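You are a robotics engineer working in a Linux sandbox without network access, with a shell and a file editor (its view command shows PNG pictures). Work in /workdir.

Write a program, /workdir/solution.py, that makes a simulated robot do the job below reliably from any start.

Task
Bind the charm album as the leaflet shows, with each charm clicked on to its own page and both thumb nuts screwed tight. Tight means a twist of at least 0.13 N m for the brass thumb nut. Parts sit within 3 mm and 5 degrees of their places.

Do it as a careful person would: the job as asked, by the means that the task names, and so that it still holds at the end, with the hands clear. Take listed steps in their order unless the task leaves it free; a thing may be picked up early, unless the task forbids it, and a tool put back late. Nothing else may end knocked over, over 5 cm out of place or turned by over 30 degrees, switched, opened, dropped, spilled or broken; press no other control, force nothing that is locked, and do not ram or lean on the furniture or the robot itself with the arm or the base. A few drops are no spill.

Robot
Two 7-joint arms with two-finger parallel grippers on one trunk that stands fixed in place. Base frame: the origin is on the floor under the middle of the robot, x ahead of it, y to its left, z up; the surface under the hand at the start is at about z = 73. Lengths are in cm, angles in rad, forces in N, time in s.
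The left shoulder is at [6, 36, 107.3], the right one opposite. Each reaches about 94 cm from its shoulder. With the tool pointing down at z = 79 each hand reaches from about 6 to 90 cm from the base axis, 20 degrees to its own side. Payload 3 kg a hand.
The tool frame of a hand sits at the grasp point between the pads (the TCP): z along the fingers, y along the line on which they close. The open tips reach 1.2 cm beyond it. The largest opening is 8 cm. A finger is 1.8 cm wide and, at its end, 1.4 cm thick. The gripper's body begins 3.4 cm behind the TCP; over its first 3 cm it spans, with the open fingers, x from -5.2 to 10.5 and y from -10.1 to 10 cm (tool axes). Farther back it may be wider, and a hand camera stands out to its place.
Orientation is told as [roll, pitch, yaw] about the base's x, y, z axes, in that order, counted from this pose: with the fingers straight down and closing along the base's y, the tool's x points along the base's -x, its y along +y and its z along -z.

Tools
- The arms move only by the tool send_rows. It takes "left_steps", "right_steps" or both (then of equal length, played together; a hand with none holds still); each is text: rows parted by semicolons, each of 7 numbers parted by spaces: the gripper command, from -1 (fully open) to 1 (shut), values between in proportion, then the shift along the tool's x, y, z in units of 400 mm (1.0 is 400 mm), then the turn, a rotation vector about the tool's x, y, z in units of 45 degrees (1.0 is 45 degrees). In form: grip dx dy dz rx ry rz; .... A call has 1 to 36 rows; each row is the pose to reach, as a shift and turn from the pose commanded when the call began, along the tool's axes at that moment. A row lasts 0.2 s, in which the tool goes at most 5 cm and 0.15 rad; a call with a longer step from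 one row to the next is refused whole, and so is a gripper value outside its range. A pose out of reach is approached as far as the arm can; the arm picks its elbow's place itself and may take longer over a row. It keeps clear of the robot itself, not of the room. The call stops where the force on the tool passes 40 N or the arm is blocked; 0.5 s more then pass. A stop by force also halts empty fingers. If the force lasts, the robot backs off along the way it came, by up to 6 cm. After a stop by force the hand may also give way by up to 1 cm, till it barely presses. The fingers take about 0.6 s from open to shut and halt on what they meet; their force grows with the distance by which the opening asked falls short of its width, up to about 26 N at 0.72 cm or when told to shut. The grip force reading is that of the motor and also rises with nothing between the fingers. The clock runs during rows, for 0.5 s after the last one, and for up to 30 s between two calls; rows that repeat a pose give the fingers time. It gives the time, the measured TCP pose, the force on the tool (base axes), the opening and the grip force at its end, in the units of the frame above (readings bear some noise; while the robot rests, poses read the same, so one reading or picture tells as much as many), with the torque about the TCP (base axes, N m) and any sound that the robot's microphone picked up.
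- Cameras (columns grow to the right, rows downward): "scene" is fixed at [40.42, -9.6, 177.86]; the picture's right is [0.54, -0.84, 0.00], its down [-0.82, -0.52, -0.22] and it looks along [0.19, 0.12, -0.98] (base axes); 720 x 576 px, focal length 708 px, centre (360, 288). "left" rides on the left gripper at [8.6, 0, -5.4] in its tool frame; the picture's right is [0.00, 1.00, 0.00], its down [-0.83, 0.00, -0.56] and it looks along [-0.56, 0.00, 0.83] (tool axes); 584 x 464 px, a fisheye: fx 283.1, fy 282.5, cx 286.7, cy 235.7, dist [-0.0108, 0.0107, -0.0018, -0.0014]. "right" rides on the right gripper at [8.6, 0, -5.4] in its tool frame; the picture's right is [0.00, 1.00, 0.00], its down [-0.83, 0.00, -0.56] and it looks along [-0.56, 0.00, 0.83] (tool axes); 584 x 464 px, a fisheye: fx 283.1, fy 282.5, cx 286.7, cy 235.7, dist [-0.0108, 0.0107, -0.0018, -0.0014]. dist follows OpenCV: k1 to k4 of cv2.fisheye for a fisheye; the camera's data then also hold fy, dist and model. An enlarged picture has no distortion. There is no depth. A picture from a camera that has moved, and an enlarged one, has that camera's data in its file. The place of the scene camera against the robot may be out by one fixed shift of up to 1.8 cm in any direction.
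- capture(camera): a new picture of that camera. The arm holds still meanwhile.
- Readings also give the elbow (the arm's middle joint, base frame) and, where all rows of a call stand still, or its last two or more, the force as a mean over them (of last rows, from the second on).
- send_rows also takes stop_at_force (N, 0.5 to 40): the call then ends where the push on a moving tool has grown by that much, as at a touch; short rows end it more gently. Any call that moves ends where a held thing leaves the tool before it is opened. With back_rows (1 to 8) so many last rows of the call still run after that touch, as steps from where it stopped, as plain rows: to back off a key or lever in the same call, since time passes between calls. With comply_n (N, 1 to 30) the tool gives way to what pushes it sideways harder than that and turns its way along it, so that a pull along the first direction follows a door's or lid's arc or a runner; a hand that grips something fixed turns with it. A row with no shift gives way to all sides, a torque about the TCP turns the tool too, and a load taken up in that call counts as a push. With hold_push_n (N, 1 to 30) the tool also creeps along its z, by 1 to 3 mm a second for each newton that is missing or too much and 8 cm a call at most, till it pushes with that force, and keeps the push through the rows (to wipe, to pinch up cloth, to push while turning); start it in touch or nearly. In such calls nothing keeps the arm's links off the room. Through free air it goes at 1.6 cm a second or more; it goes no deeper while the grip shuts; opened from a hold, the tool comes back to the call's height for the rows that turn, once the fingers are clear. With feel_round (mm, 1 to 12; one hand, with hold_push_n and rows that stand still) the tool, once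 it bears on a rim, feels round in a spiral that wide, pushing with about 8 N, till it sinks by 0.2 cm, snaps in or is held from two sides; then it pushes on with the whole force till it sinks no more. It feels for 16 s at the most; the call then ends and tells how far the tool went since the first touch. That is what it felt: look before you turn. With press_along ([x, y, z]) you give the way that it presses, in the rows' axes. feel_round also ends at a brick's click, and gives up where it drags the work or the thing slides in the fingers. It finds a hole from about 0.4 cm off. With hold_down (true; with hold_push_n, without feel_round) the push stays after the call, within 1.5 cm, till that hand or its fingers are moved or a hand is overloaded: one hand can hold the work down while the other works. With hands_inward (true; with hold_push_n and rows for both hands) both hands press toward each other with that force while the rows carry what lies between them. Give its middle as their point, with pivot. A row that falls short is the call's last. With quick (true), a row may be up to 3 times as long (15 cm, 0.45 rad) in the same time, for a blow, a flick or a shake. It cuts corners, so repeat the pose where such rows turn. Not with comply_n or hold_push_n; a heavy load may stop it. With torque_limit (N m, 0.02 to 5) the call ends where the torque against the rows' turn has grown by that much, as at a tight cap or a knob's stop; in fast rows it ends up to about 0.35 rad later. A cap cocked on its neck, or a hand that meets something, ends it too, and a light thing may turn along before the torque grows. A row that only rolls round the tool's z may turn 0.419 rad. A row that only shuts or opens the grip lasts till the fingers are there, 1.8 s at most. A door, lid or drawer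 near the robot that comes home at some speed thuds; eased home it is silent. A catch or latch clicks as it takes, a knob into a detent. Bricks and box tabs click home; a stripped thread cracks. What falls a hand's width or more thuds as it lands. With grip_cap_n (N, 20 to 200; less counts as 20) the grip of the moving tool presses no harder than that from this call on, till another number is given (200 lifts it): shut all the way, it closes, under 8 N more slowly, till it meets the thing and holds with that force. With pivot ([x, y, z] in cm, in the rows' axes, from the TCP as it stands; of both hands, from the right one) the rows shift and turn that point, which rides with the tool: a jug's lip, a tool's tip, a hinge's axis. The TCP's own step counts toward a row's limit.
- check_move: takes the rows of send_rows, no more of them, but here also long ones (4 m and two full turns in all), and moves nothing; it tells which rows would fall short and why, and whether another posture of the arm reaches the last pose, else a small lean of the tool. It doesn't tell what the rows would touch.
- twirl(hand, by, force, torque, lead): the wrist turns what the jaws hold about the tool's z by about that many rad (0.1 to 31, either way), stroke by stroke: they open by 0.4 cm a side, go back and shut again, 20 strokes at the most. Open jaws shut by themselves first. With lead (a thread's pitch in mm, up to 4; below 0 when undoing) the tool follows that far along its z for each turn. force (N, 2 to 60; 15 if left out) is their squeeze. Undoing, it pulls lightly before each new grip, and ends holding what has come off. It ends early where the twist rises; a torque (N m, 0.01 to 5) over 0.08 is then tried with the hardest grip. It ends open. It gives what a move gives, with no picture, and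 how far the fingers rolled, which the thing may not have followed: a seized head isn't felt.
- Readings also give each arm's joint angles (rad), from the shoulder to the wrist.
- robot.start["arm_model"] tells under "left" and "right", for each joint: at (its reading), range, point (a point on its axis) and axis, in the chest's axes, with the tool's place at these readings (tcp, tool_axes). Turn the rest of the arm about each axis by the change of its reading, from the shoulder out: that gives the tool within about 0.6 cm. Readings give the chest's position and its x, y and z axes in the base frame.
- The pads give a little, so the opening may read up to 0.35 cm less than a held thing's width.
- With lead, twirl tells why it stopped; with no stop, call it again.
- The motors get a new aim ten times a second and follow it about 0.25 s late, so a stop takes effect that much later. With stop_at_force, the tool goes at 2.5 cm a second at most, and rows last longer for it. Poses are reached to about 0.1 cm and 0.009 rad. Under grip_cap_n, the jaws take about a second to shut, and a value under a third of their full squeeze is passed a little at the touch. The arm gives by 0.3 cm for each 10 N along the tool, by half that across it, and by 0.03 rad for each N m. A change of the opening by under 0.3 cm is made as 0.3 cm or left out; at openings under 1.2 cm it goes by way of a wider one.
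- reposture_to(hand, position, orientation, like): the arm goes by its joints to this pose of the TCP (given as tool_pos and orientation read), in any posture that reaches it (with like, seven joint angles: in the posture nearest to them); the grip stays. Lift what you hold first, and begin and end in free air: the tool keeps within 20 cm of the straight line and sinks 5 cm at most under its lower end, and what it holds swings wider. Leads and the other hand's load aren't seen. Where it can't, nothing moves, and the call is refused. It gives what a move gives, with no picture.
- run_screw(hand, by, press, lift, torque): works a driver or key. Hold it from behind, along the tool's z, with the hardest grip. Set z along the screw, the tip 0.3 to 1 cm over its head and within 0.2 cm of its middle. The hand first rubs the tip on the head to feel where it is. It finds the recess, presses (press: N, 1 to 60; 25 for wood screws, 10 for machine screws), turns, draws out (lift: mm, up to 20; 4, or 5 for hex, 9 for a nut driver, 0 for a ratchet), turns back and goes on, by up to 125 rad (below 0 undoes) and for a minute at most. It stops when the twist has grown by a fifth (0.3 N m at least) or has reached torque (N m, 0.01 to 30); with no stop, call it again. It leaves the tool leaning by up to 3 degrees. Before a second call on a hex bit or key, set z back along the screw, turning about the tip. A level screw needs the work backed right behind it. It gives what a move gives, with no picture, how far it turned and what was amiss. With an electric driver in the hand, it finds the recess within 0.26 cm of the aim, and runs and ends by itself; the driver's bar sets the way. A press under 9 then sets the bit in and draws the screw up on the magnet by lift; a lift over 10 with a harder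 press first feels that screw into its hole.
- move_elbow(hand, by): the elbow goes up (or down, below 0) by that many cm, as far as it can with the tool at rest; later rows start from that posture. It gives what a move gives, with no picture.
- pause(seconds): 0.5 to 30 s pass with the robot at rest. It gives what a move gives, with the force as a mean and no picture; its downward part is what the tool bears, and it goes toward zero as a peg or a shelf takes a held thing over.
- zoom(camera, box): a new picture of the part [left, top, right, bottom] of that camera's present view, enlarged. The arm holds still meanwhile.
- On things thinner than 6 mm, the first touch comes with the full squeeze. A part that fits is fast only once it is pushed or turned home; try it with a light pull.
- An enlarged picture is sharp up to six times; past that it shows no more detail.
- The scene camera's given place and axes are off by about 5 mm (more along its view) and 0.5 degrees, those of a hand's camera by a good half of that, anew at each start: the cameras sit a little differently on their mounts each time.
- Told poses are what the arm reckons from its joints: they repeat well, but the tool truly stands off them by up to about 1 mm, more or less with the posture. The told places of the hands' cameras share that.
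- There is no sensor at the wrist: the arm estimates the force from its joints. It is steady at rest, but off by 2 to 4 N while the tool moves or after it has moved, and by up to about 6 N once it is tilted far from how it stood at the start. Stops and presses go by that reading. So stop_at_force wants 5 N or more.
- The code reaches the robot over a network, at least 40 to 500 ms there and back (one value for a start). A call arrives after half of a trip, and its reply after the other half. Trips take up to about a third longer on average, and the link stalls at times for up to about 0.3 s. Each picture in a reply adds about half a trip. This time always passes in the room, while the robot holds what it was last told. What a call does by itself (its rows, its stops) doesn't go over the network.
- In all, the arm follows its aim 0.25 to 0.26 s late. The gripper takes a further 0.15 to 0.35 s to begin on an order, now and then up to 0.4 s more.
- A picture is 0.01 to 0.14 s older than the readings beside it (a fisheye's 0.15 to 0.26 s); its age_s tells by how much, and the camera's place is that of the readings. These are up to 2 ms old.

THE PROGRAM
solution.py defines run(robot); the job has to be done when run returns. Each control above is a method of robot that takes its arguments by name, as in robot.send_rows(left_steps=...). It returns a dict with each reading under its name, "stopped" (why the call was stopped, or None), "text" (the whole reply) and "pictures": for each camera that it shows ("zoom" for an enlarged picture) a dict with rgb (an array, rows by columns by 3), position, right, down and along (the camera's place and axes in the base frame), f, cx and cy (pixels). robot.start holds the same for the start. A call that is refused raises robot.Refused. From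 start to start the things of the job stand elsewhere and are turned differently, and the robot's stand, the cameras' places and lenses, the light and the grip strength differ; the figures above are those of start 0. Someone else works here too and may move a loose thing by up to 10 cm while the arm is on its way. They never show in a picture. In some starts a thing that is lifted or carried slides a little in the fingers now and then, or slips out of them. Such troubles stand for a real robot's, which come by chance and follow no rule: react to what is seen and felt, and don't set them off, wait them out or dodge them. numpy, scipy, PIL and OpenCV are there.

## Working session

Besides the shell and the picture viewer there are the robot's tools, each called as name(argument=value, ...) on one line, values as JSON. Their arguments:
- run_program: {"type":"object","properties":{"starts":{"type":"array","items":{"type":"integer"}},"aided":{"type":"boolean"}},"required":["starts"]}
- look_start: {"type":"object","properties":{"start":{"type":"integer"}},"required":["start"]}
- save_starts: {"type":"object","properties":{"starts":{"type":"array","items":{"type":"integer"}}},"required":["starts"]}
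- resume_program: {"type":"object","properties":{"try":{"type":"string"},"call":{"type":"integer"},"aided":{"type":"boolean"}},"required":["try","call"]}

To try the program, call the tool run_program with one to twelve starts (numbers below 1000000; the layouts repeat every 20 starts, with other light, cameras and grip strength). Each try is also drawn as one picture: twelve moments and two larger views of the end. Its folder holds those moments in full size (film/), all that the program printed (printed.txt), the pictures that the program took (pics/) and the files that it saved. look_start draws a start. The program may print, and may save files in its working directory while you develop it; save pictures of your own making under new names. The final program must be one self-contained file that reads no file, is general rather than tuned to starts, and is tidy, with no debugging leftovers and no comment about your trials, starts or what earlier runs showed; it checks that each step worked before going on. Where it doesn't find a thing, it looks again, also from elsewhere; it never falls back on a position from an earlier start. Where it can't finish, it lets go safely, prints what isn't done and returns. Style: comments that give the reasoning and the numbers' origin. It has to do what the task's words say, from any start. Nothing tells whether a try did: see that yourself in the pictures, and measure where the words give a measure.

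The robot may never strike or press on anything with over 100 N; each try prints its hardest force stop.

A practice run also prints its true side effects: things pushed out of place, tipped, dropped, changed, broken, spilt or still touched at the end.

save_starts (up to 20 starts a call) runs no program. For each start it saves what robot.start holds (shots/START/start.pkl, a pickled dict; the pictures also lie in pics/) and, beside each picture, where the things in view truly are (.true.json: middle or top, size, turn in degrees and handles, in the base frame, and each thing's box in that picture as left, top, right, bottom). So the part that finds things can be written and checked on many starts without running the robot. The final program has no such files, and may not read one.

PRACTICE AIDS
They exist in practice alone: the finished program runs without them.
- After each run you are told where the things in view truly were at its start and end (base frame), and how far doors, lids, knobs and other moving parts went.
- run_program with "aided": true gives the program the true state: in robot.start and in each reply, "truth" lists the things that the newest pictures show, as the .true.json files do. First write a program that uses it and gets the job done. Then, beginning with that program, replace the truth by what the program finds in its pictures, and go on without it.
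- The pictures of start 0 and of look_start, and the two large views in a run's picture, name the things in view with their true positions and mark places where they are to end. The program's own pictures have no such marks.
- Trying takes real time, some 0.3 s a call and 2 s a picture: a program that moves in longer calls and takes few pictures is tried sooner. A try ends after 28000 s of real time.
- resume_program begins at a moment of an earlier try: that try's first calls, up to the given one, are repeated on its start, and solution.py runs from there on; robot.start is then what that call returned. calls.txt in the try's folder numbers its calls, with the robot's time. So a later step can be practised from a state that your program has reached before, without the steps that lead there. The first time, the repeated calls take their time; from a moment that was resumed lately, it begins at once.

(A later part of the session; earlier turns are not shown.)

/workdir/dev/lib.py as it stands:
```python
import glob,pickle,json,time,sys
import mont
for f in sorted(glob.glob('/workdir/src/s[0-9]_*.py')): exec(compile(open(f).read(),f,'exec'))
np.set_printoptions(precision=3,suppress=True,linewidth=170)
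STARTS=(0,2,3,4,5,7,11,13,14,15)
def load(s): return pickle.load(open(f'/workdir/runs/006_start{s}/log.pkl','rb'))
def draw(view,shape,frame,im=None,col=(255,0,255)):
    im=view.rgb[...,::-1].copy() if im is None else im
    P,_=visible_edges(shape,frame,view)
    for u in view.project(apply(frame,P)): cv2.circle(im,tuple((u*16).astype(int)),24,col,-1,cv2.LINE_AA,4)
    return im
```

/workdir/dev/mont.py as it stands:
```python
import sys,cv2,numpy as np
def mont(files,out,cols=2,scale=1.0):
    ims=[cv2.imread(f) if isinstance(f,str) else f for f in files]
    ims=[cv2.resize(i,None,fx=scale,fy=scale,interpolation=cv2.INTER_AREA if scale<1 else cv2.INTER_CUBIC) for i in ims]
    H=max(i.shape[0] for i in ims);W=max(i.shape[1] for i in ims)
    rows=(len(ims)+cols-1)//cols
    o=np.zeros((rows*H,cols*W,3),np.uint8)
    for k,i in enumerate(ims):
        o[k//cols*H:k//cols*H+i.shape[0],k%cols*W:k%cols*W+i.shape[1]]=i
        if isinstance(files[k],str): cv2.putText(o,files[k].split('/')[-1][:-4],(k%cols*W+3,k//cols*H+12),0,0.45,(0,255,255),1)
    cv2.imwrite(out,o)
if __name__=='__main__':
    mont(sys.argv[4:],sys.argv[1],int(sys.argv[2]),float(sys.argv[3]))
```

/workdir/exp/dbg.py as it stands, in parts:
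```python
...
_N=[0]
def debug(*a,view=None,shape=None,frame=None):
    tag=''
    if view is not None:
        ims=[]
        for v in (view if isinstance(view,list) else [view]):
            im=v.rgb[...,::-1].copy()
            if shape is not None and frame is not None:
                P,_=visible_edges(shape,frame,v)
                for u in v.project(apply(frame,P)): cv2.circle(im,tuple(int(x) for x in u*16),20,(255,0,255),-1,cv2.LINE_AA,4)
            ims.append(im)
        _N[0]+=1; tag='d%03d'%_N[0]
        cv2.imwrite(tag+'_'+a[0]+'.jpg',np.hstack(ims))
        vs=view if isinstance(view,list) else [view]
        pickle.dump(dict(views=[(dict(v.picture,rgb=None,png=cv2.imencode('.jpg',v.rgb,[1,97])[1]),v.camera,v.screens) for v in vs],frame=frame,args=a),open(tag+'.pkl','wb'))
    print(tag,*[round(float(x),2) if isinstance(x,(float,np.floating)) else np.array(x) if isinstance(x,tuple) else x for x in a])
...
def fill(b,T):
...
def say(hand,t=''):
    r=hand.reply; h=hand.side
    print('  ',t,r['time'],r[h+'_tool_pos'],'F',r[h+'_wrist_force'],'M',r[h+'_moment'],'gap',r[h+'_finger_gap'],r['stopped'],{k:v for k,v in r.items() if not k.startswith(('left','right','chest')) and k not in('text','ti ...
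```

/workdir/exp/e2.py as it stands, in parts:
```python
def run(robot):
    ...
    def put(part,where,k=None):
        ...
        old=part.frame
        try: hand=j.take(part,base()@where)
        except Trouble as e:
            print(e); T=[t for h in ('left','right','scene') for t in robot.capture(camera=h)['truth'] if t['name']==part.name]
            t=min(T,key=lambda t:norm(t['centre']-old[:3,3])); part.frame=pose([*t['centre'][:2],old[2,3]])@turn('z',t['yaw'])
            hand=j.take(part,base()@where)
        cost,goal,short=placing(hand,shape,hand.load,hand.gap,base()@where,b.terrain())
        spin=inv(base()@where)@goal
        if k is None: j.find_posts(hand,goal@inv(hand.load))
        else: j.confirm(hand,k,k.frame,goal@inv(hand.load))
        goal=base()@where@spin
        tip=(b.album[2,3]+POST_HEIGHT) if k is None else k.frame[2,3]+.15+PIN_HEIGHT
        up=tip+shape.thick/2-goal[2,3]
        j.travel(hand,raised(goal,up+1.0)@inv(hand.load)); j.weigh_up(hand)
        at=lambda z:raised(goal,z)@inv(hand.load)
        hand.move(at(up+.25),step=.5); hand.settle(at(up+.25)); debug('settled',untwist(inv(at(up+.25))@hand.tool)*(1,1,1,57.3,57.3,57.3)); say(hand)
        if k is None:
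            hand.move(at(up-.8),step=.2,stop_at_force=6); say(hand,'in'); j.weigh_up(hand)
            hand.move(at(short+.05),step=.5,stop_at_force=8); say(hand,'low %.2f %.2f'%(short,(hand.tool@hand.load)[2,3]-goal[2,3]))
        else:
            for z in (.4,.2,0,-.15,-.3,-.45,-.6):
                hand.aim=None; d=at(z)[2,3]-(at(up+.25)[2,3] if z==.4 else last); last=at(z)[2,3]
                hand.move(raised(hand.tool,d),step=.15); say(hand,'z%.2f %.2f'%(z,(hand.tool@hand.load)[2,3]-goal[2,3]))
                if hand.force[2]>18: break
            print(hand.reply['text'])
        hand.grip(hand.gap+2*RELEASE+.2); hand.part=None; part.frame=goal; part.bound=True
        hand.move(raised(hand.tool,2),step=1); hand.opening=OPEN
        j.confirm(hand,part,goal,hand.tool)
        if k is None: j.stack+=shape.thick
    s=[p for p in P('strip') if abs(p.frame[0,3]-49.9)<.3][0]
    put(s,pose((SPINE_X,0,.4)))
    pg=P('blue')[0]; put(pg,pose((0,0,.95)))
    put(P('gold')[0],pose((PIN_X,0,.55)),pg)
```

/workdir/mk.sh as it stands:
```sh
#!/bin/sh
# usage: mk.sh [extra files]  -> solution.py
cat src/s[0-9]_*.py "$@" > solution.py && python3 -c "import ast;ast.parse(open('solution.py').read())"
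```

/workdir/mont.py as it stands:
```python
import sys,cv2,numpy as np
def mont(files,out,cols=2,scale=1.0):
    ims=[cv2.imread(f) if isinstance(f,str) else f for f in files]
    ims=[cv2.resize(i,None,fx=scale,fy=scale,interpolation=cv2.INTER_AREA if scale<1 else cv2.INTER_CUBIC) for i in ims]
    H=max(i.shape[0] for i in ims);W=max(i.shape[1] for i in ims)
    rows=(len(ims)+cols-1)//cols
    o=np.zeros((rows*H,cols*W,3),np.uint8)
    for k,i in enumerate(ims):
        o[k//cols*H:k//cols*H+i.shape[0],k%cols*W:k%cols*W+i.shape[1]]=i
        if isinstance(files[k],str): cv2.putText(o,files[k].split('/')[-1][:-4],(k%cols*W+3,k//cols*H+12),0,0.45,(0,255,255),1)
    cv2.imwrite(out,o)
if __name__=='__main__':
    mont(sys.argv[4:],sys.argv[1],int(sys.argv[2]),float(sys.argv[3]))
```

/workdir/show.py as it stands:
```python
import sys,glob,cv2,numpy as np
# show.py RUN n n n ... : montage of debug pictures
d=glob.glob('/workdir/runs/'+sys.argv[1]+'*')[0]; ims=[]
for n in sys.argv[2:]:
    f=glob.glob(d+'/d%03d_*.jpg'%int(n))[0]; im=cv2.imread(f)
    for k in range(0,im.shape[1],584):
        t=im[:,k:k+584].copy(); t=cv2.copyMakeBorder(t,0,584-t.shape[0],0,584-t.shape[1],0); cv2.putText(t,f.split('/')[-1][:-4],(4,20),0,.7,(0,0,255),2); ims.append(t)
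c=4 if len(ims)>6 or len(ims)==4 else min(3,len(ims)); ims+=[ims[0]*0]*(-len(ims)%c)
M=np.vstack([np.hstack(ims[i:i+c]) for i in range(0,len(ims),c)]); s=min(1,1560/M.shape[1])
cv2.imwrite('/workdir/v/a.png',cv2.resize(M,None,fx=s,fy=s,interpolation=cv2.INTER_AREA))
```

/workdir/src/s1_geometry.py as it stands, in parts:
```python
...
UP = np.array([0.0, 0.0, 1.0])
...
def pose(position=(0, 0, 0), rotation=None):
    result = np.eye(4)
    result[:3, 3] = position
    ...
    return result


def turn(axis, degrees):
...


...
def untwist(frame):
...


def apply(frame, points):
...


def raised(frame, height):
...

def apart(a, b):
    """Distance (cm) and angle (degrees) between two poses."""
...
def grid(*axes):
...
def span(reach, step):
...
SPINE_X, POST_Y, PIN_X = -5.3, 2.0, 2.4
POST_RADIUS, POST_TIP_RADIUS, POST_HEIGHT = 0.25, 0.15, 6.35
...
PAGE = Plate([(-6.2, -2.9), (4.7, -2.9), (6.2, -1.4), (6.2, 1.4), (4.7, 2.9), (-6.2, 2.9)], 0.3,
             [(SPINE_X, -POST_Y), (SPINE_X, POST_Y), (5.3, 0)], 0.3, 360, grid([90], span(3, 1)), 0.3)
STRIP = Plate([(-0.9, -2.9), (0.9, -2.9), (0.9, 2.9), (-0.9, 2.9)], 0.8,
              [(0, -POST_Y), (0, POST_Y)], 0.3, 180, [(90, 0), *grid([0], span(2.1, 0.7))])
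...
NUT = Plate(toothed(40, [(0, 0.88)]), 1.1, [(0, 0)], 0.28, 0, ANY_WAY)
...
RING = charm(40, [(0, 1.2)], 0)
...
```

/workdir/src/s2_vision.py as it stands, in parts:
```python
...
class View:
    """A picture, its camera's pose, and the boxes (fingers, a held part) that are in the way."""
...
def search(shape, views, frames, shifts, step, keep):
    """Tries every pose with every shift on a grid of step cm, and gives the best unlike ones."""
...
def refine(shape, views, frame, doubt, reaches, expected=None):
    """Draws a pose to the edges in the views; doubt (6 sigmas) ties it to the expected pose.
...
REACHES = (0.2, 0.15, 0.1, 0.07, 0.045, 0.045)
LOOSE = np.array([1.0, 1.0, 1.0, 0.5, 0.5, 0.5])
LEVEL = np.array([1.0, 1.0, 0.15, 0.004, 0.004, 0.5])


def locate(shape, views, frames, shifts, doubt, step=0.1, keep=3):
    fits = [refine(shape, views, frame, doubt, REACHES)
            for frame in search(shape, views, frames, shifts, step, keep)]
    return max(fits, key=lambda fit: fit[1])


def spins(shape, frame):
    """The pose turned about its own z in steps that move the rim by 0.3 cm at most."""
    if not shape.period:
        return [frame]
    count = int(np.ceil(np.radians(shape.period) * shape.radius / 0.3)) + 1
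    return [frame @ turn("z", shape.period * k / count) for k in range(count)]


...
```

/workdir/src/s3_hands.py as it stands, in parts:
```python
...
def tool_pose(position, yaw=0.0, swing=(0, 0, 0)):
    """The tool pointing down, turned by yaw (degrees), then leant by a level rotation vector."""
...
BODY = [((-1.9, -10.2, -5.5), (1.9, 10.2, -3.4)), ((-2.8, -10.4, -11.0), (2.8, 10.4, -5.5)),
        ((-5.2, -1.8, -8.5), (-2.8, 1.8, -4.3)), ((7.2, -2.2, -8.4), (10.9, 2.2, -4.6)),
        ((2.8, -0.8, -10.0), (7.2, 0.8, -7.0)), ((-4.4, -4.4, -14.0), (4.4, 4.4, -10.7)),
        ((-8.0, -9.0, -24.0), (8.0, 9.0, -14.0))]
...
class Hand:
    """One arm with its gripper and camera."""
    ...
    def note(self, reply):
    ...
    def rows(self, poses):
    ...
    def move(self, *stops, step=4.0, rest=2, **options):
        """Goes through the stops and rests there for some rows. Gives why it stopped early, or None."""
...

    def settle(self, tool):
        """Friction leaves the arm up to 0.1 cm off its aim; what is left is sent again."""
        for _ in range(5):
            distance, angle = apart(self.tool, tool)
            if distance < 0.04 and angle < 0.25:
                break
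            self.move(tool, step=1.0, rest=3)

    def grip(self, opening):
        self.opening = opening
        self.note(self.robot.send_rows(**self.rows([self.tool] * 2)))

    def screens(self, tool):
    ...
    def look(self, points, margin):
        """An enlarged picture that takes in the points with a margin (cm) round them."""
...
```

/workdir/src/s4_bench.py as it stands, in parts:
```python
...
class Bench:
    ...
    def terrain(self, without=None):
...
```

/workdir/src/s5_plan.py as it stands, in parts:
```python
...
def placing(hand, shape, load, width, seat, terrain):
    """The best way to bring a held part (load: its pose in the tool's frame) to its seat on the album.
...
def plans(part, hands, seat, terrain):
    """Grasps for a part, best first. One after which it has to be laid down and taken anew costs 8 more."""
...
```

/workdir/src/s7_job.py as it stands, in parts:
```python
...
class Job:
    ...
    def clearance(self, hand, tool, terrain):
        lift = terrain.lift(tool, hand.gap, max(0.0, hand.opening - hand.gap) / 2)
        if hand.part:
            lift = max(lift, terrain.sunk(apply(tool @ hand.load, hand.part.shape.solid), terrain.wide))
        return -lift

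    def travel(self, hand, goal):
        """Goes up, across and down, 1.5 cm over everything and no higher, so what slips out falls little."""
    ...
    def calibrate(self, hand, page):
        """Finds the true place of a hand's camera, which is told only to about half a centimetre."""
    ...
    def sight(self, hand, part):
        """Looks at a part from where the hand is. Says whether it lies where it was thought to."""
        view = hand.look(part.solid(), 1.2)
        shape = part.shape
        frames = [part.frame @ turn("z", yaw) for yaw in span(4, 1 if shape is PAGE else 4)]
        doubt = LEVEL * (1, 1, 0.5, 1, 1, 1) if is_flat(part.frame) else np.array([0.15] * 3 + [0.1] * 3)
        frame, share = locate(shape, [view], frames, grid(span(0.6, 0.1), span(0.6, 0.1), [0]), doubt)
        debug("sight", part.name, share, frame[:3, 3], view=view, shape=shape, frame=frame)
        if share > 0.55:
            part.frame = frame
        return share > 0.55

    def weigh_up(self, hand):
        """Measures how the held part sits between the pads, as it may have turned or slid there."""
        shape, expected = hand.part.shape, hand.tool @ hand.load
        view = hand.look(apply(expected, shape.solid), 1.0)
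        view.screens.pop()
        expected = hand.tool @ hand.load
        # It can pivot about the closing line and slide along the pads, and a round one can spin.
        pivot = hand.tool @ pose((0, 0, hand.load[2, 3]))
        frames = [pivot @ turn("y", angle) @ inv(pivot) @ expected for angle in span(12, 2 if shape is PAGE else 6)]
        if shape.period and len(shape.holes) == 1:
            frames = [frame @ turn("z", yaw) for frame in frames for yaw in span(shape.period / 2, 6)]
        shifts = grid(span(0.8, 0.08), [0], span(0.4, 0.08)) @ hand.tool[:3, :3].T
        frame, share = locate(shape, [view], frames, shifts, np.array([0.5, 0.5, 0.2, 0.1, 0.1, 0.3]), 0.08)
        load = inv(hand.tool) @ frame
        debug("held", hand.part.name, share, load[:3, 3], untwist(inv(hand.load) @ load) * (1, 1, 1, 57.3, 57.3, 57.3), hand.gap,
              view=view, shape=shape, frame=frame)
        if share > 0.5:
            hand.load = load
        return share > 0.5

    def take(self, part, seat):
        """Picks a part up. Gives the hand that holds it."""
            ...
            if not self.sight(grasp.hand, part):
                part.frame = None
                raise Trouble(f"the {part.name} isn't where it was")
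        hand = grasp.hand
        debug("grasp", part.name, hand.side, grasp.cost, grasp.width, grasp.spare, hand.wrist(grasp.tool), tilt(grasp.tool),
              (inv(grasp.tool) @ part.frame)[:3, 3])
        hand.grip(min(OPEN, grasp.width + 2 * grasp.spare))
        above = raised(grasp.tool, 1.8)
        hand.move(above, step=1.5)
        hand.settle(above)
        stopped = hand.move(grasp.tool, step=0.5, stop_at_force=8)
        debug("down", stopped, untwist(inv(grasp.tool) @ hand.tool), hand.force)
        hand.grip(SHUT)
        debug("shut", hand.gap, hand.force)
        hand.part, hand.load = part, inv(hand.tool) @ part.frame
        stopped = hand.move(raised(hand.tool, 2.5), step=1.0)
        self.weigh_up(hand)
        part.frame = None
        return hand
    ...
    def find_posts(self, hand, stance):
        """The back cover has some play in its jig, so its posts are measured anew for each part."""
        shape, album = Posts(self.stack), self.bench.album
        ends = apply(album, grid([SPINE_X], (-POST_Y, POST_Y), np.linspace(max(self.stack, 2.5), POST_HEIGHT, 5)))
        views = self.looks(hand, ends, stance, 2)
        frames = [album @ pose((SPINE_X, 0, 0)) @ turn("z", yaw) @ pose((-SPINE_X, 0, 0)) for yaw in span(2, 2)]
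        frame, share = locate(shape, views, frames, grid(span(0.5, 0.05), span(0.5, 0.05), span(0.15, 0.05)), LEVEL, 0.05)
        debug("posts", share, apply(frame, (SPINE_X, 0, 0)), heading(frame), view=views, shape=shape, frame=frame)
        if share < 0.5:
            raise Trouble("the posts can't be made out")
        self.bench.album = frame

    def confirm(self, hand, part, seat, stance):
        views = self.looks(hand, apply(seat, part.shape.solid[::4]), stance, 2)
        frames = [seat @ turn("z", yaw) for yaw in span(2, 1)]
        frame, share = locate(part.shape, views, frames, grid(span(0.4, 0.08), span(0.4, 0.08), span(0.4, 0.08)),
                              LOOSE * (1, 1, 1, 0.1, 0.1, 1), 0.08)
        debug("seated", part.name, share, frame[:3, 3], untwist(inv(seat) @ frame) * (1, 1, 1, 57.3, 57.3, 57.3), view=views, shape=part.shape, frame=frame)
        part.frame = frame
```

View /workdir/v/a.png

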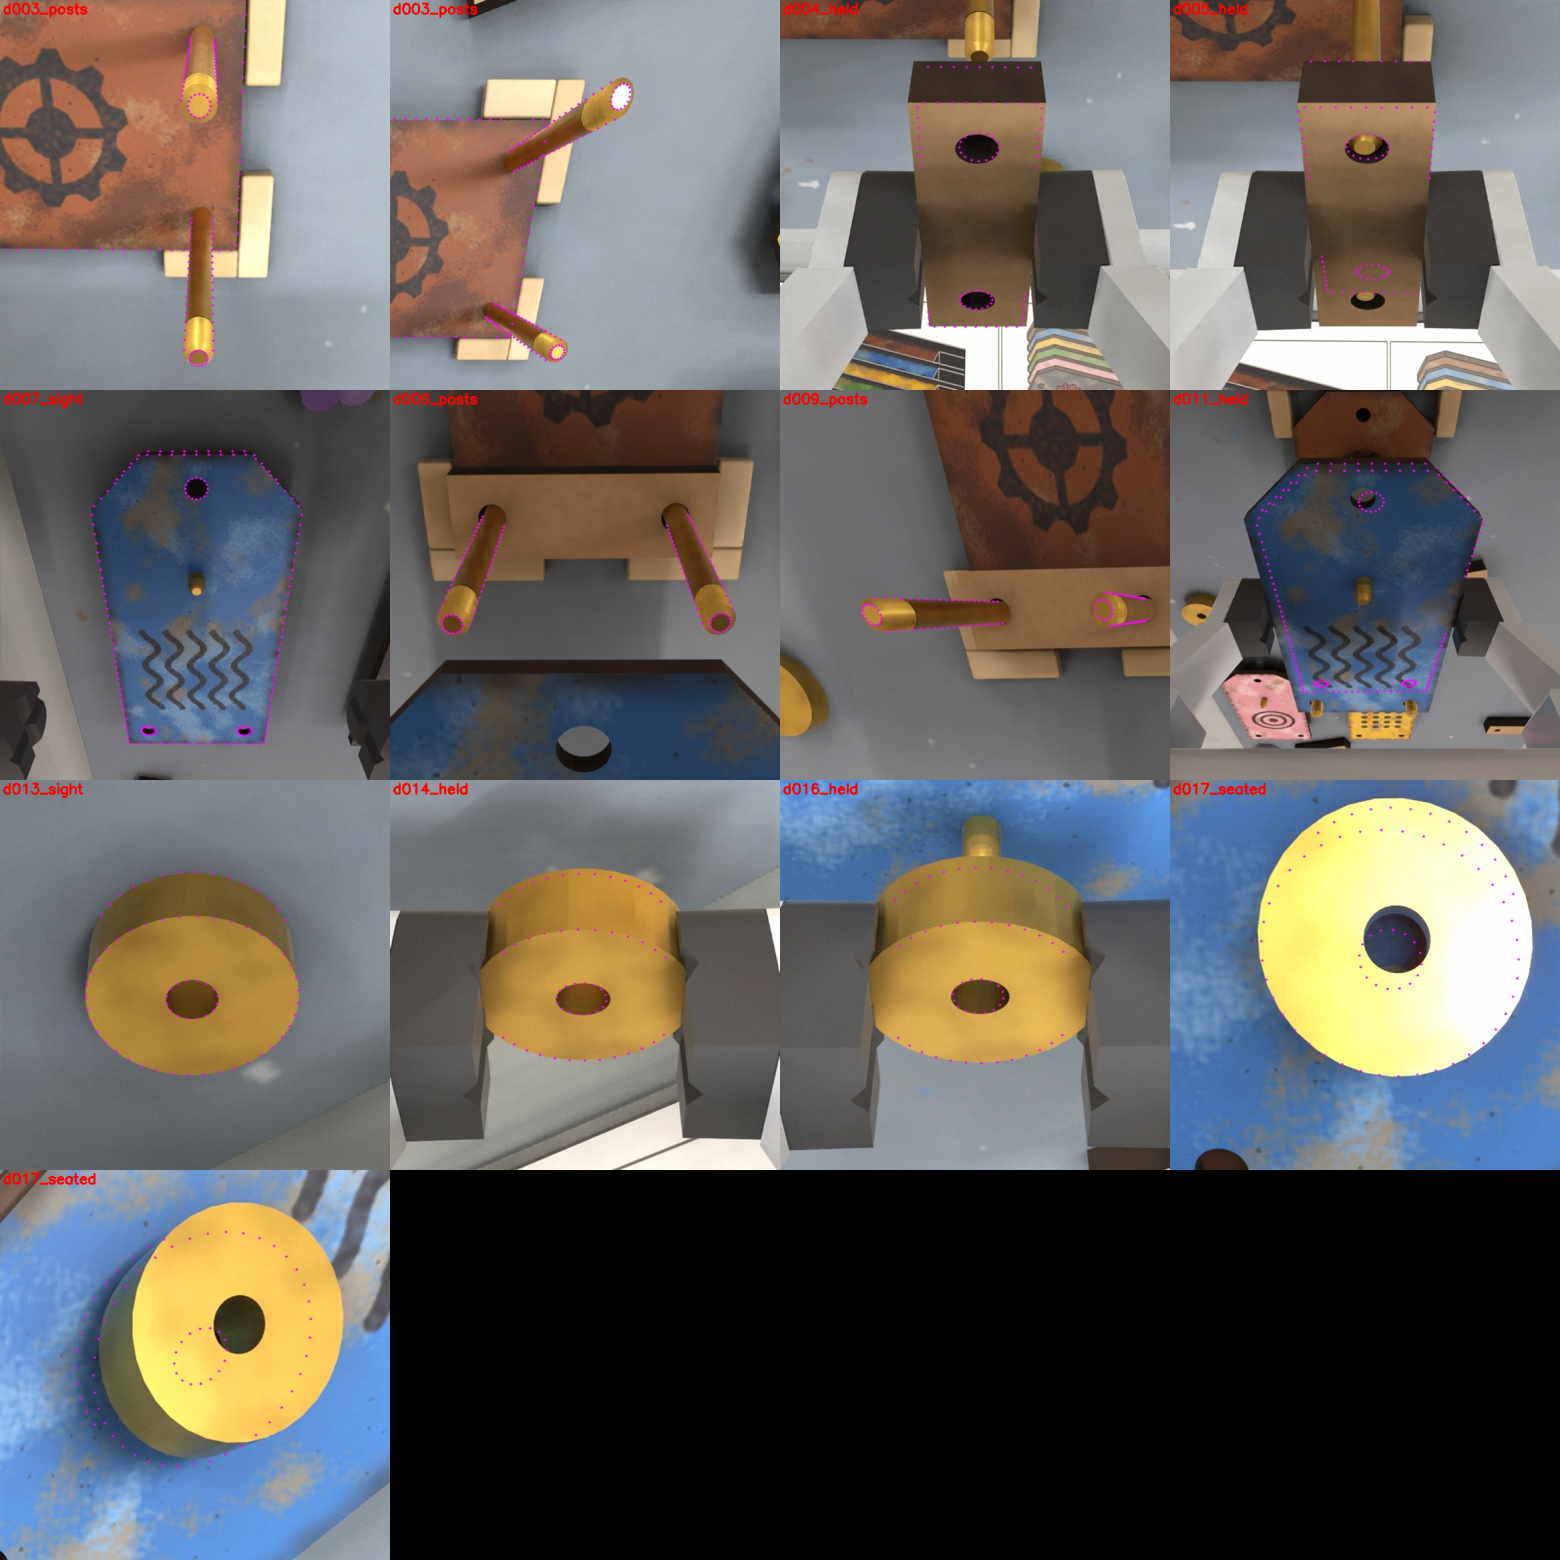

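```bash
cd /workdir && python3 - <<'EOF'
p='src/s2_vision.py'; s=open(p).read()
old=s[s.index("def locate("):s.index("def spins(")]
new='''STILL = np.zeros((1, 3))


def locate(shape, views, frames, shifts, doubt, step=0.1, keep=3, guess=None):
    """The best fit, and its share, from the best of the poses and shifts tried and from a guess."""
    starts = ([] if guess is None else [guess]) + search(shape, views, frames, shifts, step, keep)
    return max((refine(shape, views, frame, doubt, REACHES) for frame in starts), key=lambda fit: fit[1])


def held_fit(shape, view, tool, load):
    """Fits a held part, which may have slid along the pads, pivoted between them or, if round, spun."""
    pivot = pose((0, 0, load[2, 3]))
    loads = [pivot @ turn("y", angle) @ inv(pivot) @ load for angle in span(15, 2.5 if shape is PAGE else 7.5)]
    if shape.period and len(shape.holes) == 1:
        loads = [one @ turn("z", yaw) for one in loads for yaw in span(shape.period / 2, 6)]
    # So near the camera a shift changes the whole look, so each is tried as a pose of its own.
    frames = [tool @ pose(shift) @ one for shift in grid(span(0.9, 0.15), [0], span(0.45, 0.15)) for one in loads]
    frame, share = locate(shape, [view], frames, STILL, np.array([0.3, 0.3, 0.2, 0.1, 0.1, 0.3]), 0.08, 4,
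                          tool @ load)
    return inv(tool) @ frame, share


'''
s=s.replace(old,new).replace("LEVEL = np.array([1.0, 1.0, 0.15, 0.004, 0.004, 0.5])\n\n\nSTILL","LEVEL = np.array([1.0, 1.0, 0.15, 0.004, 0.004, 0.5])\nSTILL")
open(p,'w').write(s)
p='src/s7_job.py'; s=open(p).read()
a=s.index("        expected = hand.tool @ hand.load\n        # It can"); b=s.index('        debug("held"')
s=s[:a]+'''        load, share = held_fit(shape, view, hand.tool, hand.load)
        frame = hand.tool @ load
'''+s[b:]
s=s.replace("hand.gap,\n              view=view","hand.gap,\n              tool=hand.tool, load=hand.load, view=view")
s=s.replace("LEVEL, 0.05)","LEVEL, 0.05, guess=album)").replace("LOOSE * (1, 1, 1, 0.1, 0.1, 1), 0.08)","LOOSE * (1, 1, 1, 0.1, 0.1, 1), 0.08, guess=seat)").replace("span(0.6, 0.1), [0]), doubt)","span(0.6, 0.1), [0]), doubt, guess=part.frame)")
open(p,'w').write(s)
p='exp/dbg.py'; s=open(p).read()
s=s.replace("frame=None):","frame=None,**extra):").replace("frame=frame,args=a)","frame=frame,args=a,**extra)")
open(p,'w').write(s)
EOF
cat >> dev/lib.py <<'EOF'
def dbg(run,n):
    d=pickle.load(open(glob.glob(f'/workdir/runs/{run}*/d{n:03d}.pkl')[0],'rb'))
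    d['V']=[View(dict(p,rgb=cv2.imdecode(p['png'],1)),c,s) for p,c,s in d['views']]
    return d
EOF
cat > dev/h1.py <<'EOF'
from lib import *
ims=[]
for n,sh,ld in ((2,STRIP,pose((0,0,.9))@turn('y',180)@turn('z',90)),(4,STRIP,None),(5,STRIP,None),(8,PAGE,pose((-1,0,.55))@turn('x',180)),(10,PAGE,None),(11,PAGE,None),(14,RING,pose((0,0,.9))@turn('y',180)),(16,RING,None)):
    d=dbg('010',n); v=d['V'][0]; load=ld if ld is not None else load
    S=v.screens; tool=S[4][0]@inv(pose((np.array(BODY[0][0])+BODY[0][1])/2))
    t0=time.time(); L,share=held_fit(sh,v,tool,load)
    print(n,round(share,2),L[:3,3],untwist(L@inv(pose([0,0,0],load[:3,:3])))[3:]*57.3,round(time.time()-t0,2))
    ims.append(draw(v,sh,tool@L))
mont.mont(ims,'/workdir/v/a.png',4,.66)
EOF
cd dev && python3 h1.py
```

```text
2 1.0 [0.044 0.008 0.812] [-0.336 -0.322  0.303] 0.15
4 1.0 [0.035 0.007 0.823] [-0.323 -0.329  0.242] 0.14
5 1.0 [0.035 0.007 0.823] [-0.302 -0.342  0.184] 0.14
8 0.98 [-0.988 -0.005  0.466] [-0.021  0.145 -0.063] 0.3
10 0.99 [-0.989 -0.004  0.467] [-0.012  0.15  -0.077] 0.3
11 0.92 [-0.988 -0.005  0.462] [-0.067  0.128 -0.07 ] 0.3
14 0.98 [-0.042  0.007  0.896] [-0.104 -0.661  0.003] 0.12
16 1.0 [-0.036  0.006  0.893] [-0.073 -0.644  0.001] 0.12
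```

```bash
cd /workdir && python3 - <<'EOF'
p='exp/e2.py'; s=open(p).read()
s=s.replace("            for z in (.4,.2,0,-.15,-.3,-.45,-.6):","            for z in (.4,.2,0,-.15,-.3,-.45,-.6,-.8):").replace("            print(hand.reply['text'])\n","")
s=s.replace("        if k is None:\n            hand.move(at(up-.8)","""        if shape is NUT:
            hand.move(at(up-.9),step=.15,stop_at_force=5); say(hand,'on %.2f'%((hand.tool@hand.load)[2,3]-.55-tip)); j.weigh_up(hand)
            hand.note(robot.twirl(hand=hand.side,by=6.3,force=15,torque=.15,lead=.8)); say(hand,'tw'); hand.part=None
            for i in range(4):
                v=hand.look(apply(hand.tool,(0,0,1)),2.5); debug('nut',view=v)
                hand.note(robot.twirl(hand=hand.side,by=20,force=15,torque=.15,lead=.8)); say(hand,'tw')
                if hand.reply['stopped']: break
            print(hand.reply['text'])
            v=hand.look(apply(hand.tool,(0,0,1)),2.5); debug('nut',view=v)
            return
        if k is None:
            hand.move(at(up-.8)""")
s=s[:s.index("    s=[p for p in P('strip')")]+"""    for pn,cn in (('blue','gold'),('yellow','purple'),('green','white'),('pink','teal'),('black','red')):
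        w=pose((SPINE_X,0,j.stack+.4))
        opts=[(pl[0].cost,p) for p in P('strip') for pl in [plans(p,j.hands,b.album@w,b.terrain(p))] if pl]
        put(min(opts,key=lambda o:o[0])[1],w)
        pg=P(pn)[0]; put(pg,pose((0,0,j.stack+.15)))
        put(P(cn)[0],pose((PIN_X,0,.55)),pg)
    put(P('brass')[0],pose((SPINE_X,2,POST_HEIGHT+.45)))
"""
open(p,'w').write(s)
EOF
./mk.sh exp/dbg.py exp/e2.py
```

```text
(no output)
```

run_program(starts=[10], aided=true)

```text
start 10: the program crashed; ended at 131 s after 71 calls; force stops 0; side effects: alb blue is still touched; picture: runs/011_start10/film.png
truly, at the start (base frame, cm): spine strip middle [70.5, 33.1, 74.5], turned -70.0 degrees; blue tag page middle [74.0, -18.0, 75.5], turned -90.0 degrees; spine strip middle [59.4, 8.3, 74.5], turned 15.0 degrees; yellow tag page middle [64.5, 22.0, 75.5], turned -90.0 degrees; spine strip middle [51.3, 27.3, 74.5], turned -91.0 degrees; green tag page middle [55.0, -18.0, 75.5], turned -90.0 degrees; spine strip middle [76.9, -4.0, 74.5], turned -16.0 degrees; pink tag page middle [74.0, 22.0, 75.5], turned -90.0 degrees; spine strip middle [49.9, 5.4, 74.5], turned 180.0 degrees; black album cover middle [64.5, -18.0, 75.5], turned -90.0 degrees; gold ring charm middle [76.2, 9.4, 74.5], turned -112.0 degrees; purple flower charm middle [70.7, -26.4, 74.5], turned -170.0 degrees; white hexagon charm middle [76.7, 34.5, 74.5], turned -60.0 degrees; teal sun charm middle [76.9, 41.5, 74.5], turned -1.0 degrees; red cog charm middle [59.0, -35.4, 74.5], turned -97.0 degrees; brass thumb nut middle [49.4, -5.3, 74.6], turned -158.0 degrees
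truly, at the end (base frame, cm): spine strip middle [70.5, 33.1, 74.5], turned -70.0 degrees; blue tag page middle [62.2, 16.3, 84.7], turned -90.0 degrees; spine strip middle [59.4, 8.3, 74.5], turned 15.0 degrees; yellow tag page middle [64.5, 22.0, 75.5], turned -90.0 degrees; spine strip middle [66.1, 7.2, 80.5], turned -90.0 degrees; green tag page middle [55.0, -18.0, 75.5], turned -90.0 degrees; spine strip middle [76.9, -4.0, 74.5], turned -16.0 degrees; pink tag page middle [74.0, 22.0, 75.5], turned -90.0 degrees; spine strip middle [49.9, 5.4, 74.5], turned 180.0 degrees; black album cover middle [64.5, -18.0, 75.5], turned -90.0 degrees; gold ring charm middle [76.2, 9.4, 74.5], turned -112.0 degrees; purple flower charm middle [70.7, -26.4, 74.5], turned -171.0 degrees; white hexagon charm middle [76.7, 34.5, 74.5], turned -61.0 degrees; teal sun charm middle [76.9, 41.5, 74.5], turned -2.0 degrees; red cog charm middle [59.0, -35.4, 74.5], turned -97.0 degrees; brass thumb nut middle [49.4, -5.3, 74.6], turned -158.0 degrees
 calibrated left 0.98 1.0 [64.49 22.03 75.19] [ 0.12 -0.19  0.39  0.    0.    0.01]
 calibrated right 1.0 0.99 [ 54.98 -18.04  75.18] [ 0.03  0.48  0.2   0.01 -0.01  0.  ]
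d001 sight spine strip 1.0 [51.41 27.31 74.5 ]
 grasp spine strip left 7.21 5.8 0.7 [-91.16 -35.33] 0.0 [ 0.  -0.   0.9]
 down None [ 0.02 -0.01 -0.08 -0.    0.   -0.  ] [-0.6  0.1  1.1]
 shut 5.75 [ 0.1 -0.1  0.3]
d002 held spine strip 1.0 [0.08 0.01 0.91] [-0.1   0.02  0.08  0.07 -0.06 -0.06] 5.75
d003 posts 0.89 [66.12  7.3  74.73] -90.09
d004 held spine strip 1.0 [0.08 0.01 0.91] [-0.01  0.    0.   -0.03  0.05 -0.05] 5.75
 settled [ 0.01 -0.06  0.02  0.12 -0.15 -0.03]
    79.9 [66.04, 7.23, 82.62] F [-0.3, -0.1, -1.4] M [0.04, 0.05, 0.24] gap 5.75 None {}
   in 82.4 [66.13, 7.19, 81.58] F [-0.3, 0.8, 1.2] M [-0.29, 0.08, 0.1] gap 5.75 None {}
d005 held spine strip 1.0 [0.08 0.01 0.91] [-0.   -0.    0.    0.02 -0.02  0.04] 5.75
   low 1.94 5.43 84.8 [66.13, 7.17, 81.47] F [0.7, 0.0, 1.1] M [-0.15, 0.14, 0.3] gap 5.75 stopped in row 2 (left hand): the force on the tool changed by as much as was asked; the commanded pose now lies on the row's line, as far along as the tool got {'stopped in row 2 (left hand)': "the force on the tool changed by as much as was asked; the commanded pose now lies on the row's line, as far along as the tool got"}
d006 seated spine strip 0.34 [66.13  7.35 74.48] [-0.05  0.02 -0.65  0.77 -0.36  0.03]
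d007 sight blue tag page 0.85 [ 73.96 -17.97  75.13]
 grasp blue tag page right 1.12 5.8 0.7 [90.07 31.  ] 0.0 [-1.   -0.    0.55]
 down None [-0.04 -0.04  0.02  0.    0.   -0.  ] [-1.3 -0.7 -0.2]
 shut 5.7 [-2.  -0.7 -0.6]
d008 held blue tag page 0.99 [-0.92 -0.01  0.49] [0.04 0.03 0.06 0.52 0.16 0.03] 5.7
d009 posts 0.44 [66.01  7.33 74.7 ] -90.04
Traceback (most recent call last):
  File "solution.py", line 1134, in run
    pg=P(pn)[0]; put(pg,pose((0,0,j.stack+.15)))
                 ~~~^^^^^^^^^^^^^^^^^^^^^^^^^^^^
  File "solution.py", line 1100, in put
    if k is None: j.find_posts(hand,goal@inv(hand.load))
                  ~~~~~~~~~~~~^^^^^^^^^^^^^^^^^^^^^^^^^^
  File "solution.py", line 1041, in find_posts
    raise Trouble("the posts can't be made out")
<run_path>.Trouble: the posts can't be made out
```

```bash
cd /workdir && python3 show.py 011 5 6 9 && tail -32 runs/011_start10/calls.txt | head -12 | cut -c1-250
```

```text
40 72.7 s send_rows
41 74.5 s send_rows
42 76.3 s send_rows
43 78.1 s send_rows
44 79.9 s send_rows
45 82.4 s send_rows
46 82.9 s zoom
47 84.8 s send_rows
48 86.5 s send_rows
49 88.4 s send_rows
50 90.4 s send_rows
51 90.9 s zoom
```

View /workdir/v/a.png

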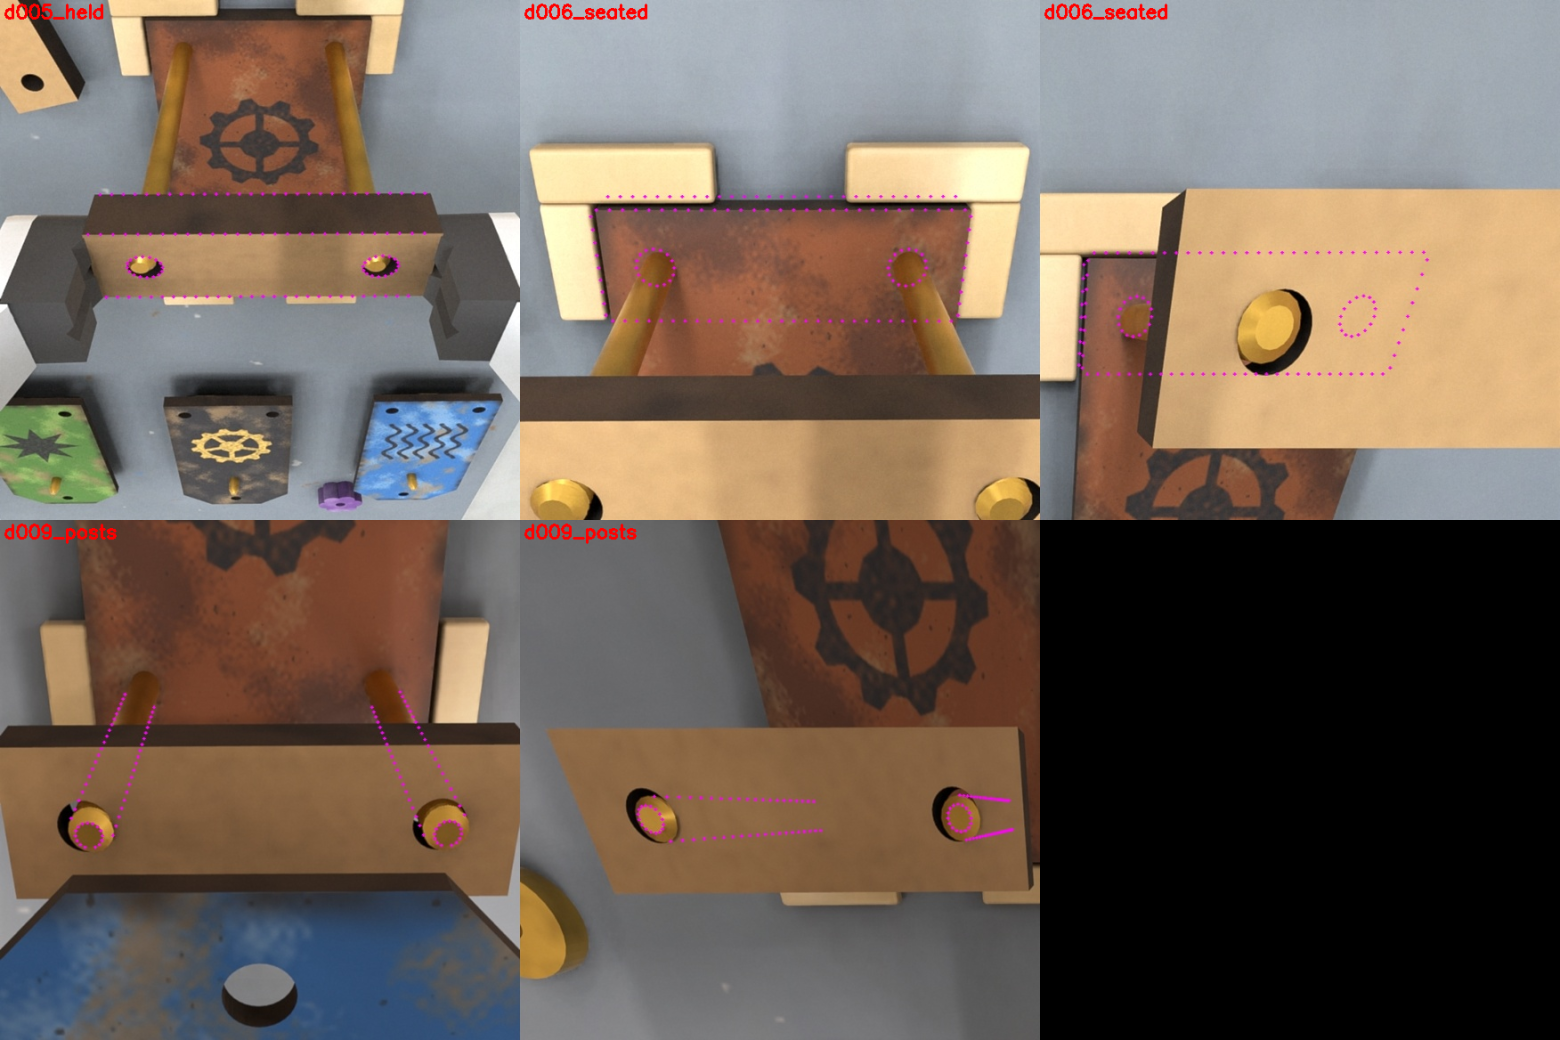

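```bash
cd /workdir && cat > exp/e3.py <<'EOF'

def run(robot):
    L,R=Hand(robot,'left'),Hand(robot,'right')
    R.move(R.home)
    h=L; rng=np.random.default_rng(0)
    def send(offs):
        h.note(robot.send_rows(**h.rows([pose(o)@h.tool for o in offs])))
    def dith(r,n,z=0,per=4,rz=0):
        k=np.arange(1,n+1); a=2*np.pi*k/per; d=r*(1-k/n)
        return list(np.c_[d*np.cos(a),d*np.sin(a),z*k/n+rz*(1-k/n)*np.cos(a*.5+1)])
    for P,yaw in (((66,7,90),-90),((72,-2,90),0)):
        h.move(tool_pose(P,yaw))
        for name,f in (('none',lambda:[np.zeros(3)]*3),('r.2 n8',lambda:dith(.2,8)+[np.zeros(3)]),('r.3 n16 z',lambda:dith(.3,16,rz=.3)+[np.zeros(3)])):
            E=[]
            for i in range(5):
                d=rng.normal(size=3); d/=norm(d); send([d*.5,d,d*.5,d*0]+f()); E.append(h.tool[:3,3])
            E=np.array(E); print(P,name,'mean',(E.mean(0)*100).round(0),'sd',(E.std(0)*100).round(1))
        for name,f in (('plain',lambda:[UP*-.2*k for k in range(1,8)]),('fast',lambda:[UP*-.7*k for k in range(1,3)]),('helix .08',lambda:[np.array([.08*np.cos(k*np.pi/2),.08*np.sin(k*np.pi/2),-.1*k]) for k in range(1,14)]),('decay',lambda:dith(.15,14,-1.4))):
            E=[]
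            for i in range(3):
                d=rng.normal(size=3); d/=norm(d); send([d*.5,d*0]+dith(.2,8)); a=h.tool[:3,3]
                send(f()+[UP*-1.4]*2); E.append(h.tool[:3,3]-a+UP*1.4); send([UP*1.4])
            print(P,name,(np.array(E)*100).round(0).tolist())
EOF
./mk.sh exp/dbg.py exp/e3.py
```

```text
(no output)
```

run_program(starts=[10], aided=true)

```text
start 10: the program ran to its end; ended at 300 s after 105 calls; force stops 0; side effects: none; picture: runs/012_start10/film.png
truly, at the start (base frame, cm): spine strip middle [70.5, 33.1, 74.5], turned -70.0 degrees; blue tag page middle [74.0, -18.0, 75.5], turned -90.0 degrees; spine strip middle [59.4, 8.3, 74.5], turned 15.0 degrees; yellow tag page middle [64.5, 22.0, 75.5], turned -90.0 degrees; spine strip middle [51.3, 27.3, 74.5], turned -91.0 degrees; green tag page middle [55.0, -18.0, 75.5], turned -90.0 degrees; spine strip middle [76.9, -4.0, 74.5], turned -16.0 degrees; pink tag page middle [74.0, 22.0, 75.5], turned -90.0 degrees; spine strip middle [49.9, 5.4, 74.5], turned 180.0 degrees; black album cover middle [64.5, -18.0, 75.5], turned -90.0 degrees; gold ring charm middle [76.2, 9.4, 74.5], turned -112.0 degrees; purple flower charm middle [70.7, -26.4, 74.5], turned -170.0 degrees; white hexagon charm middle [76.7, 34.5, 74.5], turned -60.0 degrees; teal sun charm middle [76.9, 41.5, 74.5], turned -1.0 degrees; red cog charm middle [59.0, -35.4, 74.5], turned -97.0 degrees; brass thumb nut middle [49.4, -5.3, 74.6], turned -158.0 degrees
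truly, at the end (base frame, cm): spine strip middle [70.5, 33.1, 74.5], turned -70.0 degrees; blue tag page middle [74.0, -18.0, 75.5], turned -90.0 degrees; spine strip middle [59.4, 8.3, 74.5], turned 15.0 degrees; yellow tag page middle [64.5, 22.0, 75.5], turned -90.0 degrees; spine strip middle [51.3, 27.3, 74.5], turned -91.0 degrees; green tag page middle [55.0, -18.0, 75.5], turned -90.0 degrees; spine strip middle [76.9, -4.0, 74.5], turned -16.0 degrees; pink tag page middle [74.0, 22.0, 75.5], turned -90.0 degrees; spine strip middle [49.9, 5.4, 74.5], turned 180.0 degrees; black album cover middle [64.5, -18.0, 75.5], turned -90.0 degrees; gold ring charm middle [76.2, 9.4, 74.5], turned -112.0 degrees; purple flower charm middle [70.7, -26.4, 74.5], turned -170.0 degrees; white hexagon charm middle [76.7, 34.5, 74.5], turned -60.0 degrees; teal sun charm middle [76.9, 41.5, 74.5], turned -1.0 degrees; red cog charm middle [59.0, -35.4, 74.5], turned -97.0 degrees; brass thumb nut middle [49.4, -5.3, 74.6], turned -158.0 degrees
(66, 7, 90) none mean [6604.  701. 9001.] sd [1.4 2.8 0.4]
(66, 7, 90) r.2 n8 mean [6597.  700. 9004.] sd [1.3 1.3 1.2]
(66, 7, 90) r.3 n16 z mean [6600.  701. 9003.] sd [1.7 1.5 3.5]
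(66, 7, 90) plain [[4.0, -1.0, -8.0], [-9.0, 2.0, -1.0], [0.0, -3.0, -2.0]]
(66, 7, 90) fast [[0.0, -2.0, -1.0], [2.0, -1.0, 1.0], [2.0, 0.0, 1.0]]
(66, 7, 90) helix .08 [[2.0, 7.0, 4.0], [5.0, -5.0, 2.0], [1.0, 8.0, -8.0]]
(66, 7, 90) decay [[0.0, 3.0, 6.0], [-5.0, 0.0, 3.0], [1.0, 5.0, 3.0]]
(72, -2, 90) none mean [7196. -205. 9003.] sd [1.2 2.6 0.7]
(72, -2, 90) r.2 n8 mean [7195. -205. 9000.] sd [3.1 2.  2.5]
(72, -2, 90) r.3 n16 z mean [7198. -208. 9000.] sd [2.2 3.1 1.7]
(72, -2, 90) plain [[0.0, -1.0, 5.0], [-2.0, -3.0, -1.0], [1.0, -1.0, 3.0]]
(72, -2, 90) fast [[1.0, 2.0, -3.0], [-1.0, 0.0, -1.0], [-1.0, 1.0, 1.0]]
(72, -2, 90) helix .08 [[0.0, 3.0, -3.0], [0.0, 1.0, 4.0], [3.0, 3.0, -2.0]]
(72, -2, 90) decay [[13.0, 1.0, 2.0], [1.0, -3.0, 2.0], [4.0, -6.0, -0.0]]
```

```bash
cd /workdir && python3 - <<'EOF'
p='src/s3_hands.py'; s=open(p).read()
a=s.index("    def settle("); b=s.index("    def grip(")
s=s[:a]+'''    def settle(self, tool):
        """Comes down on to a pose exactly. The joints stick in slow, small moves, so it does so in hops."""
        for _ in range(4):
            self.move(raised(tool, 0.75), tool, step=0.8)
            distance, angle = apart(self.tool, tool)
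            if distance < 0.04 and angle < 0.25:
                break

    def shift(self, height, **options):
        return self.move(raised(self.tool, height), **options)

'''+s[b:]
open(p,'w').write(s)
p='src/s7_job.py'; s=open(p).read()
s=s.replace("""        hand.move(above, step=1.5)
        hand.settle(above)
        stopped = hand.move(grasp.tool, step=0.5, stop_at_force=8)""","""        hand.settle(above)
        stopped = hand.move(grasp.tool, step=1.0, stop_at_force=8)""")
open(p,'w').write(s)
EOF
cat > exp/e4.py <<'EOF'

def run(robot):
    j=Job(robot); b=j.bench; fill(b,robot.start['truth'])
    P=lambda n:[p for p in b.parts if n in p.name and not p.bound]
    j.calibrate(j.hands[0],P('yellow')[0]); j.hands=j.hands[:1]
    part=[p for p in P('strip') if abs(p.frame[0,3]-51.3)<.3][0]; where=pose((SPINE_X,0,.4))
    old=part.frame
    try: hand=j.take(part,b.album@where)
    except Trouble as e:
        print(e); T=[t for h in ('left','right','scene') for t in robot.capture(camera=h)['truth'] if t['name']==part.name]
        t=min(T,key=lambda t:norm(t['centre']-old[:3,3])); part.frame=pose([*t['centre'][:2],old[2,3]])@turn('z',t['yaw'])
        hand=j.take(part,b.album@where)
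    cost,goal,short=placing(hand,STRIP,hand.load,hand.gap,b.album@where,b.terrain())
    spin=inv(b.album@where)@goal
    for off in ((0,0),(.07,0),(-.07,0),(0,.07),(0,-.07),(.13,0),(-.13,0),(0,.13),(0,-.13),(0,0),(.2,0),(0,.2),(0,0)):
        j.find_posts(hand,goal@inv(hand.load)); goal=pose((*off,0))@b.album@where@spin
        tip=b.album[2,3]+POST_HEIGHT; at=raised(goal,tip+.4+.3-goal[2,3])@inv(hand.load)
        j.travel(hand,raised(at,1.2)); hand.settle(at); e0=hand.tool[:3,3]-at[:3,3]
        st=hand.shift(-2.3,step=1,stop_at_force=8)
        print('OFF',off,'err',e0,'end',hand.tool[:3,3]-at[:3,3]+UP*.3,'F',hand.force,bool(st))
        hand.move(raised(at,1),step=1); j.weigh_up(hand)
EOF
./mk.sh exp/dbg.py exp/e4.py
```

```text
(no output)
```

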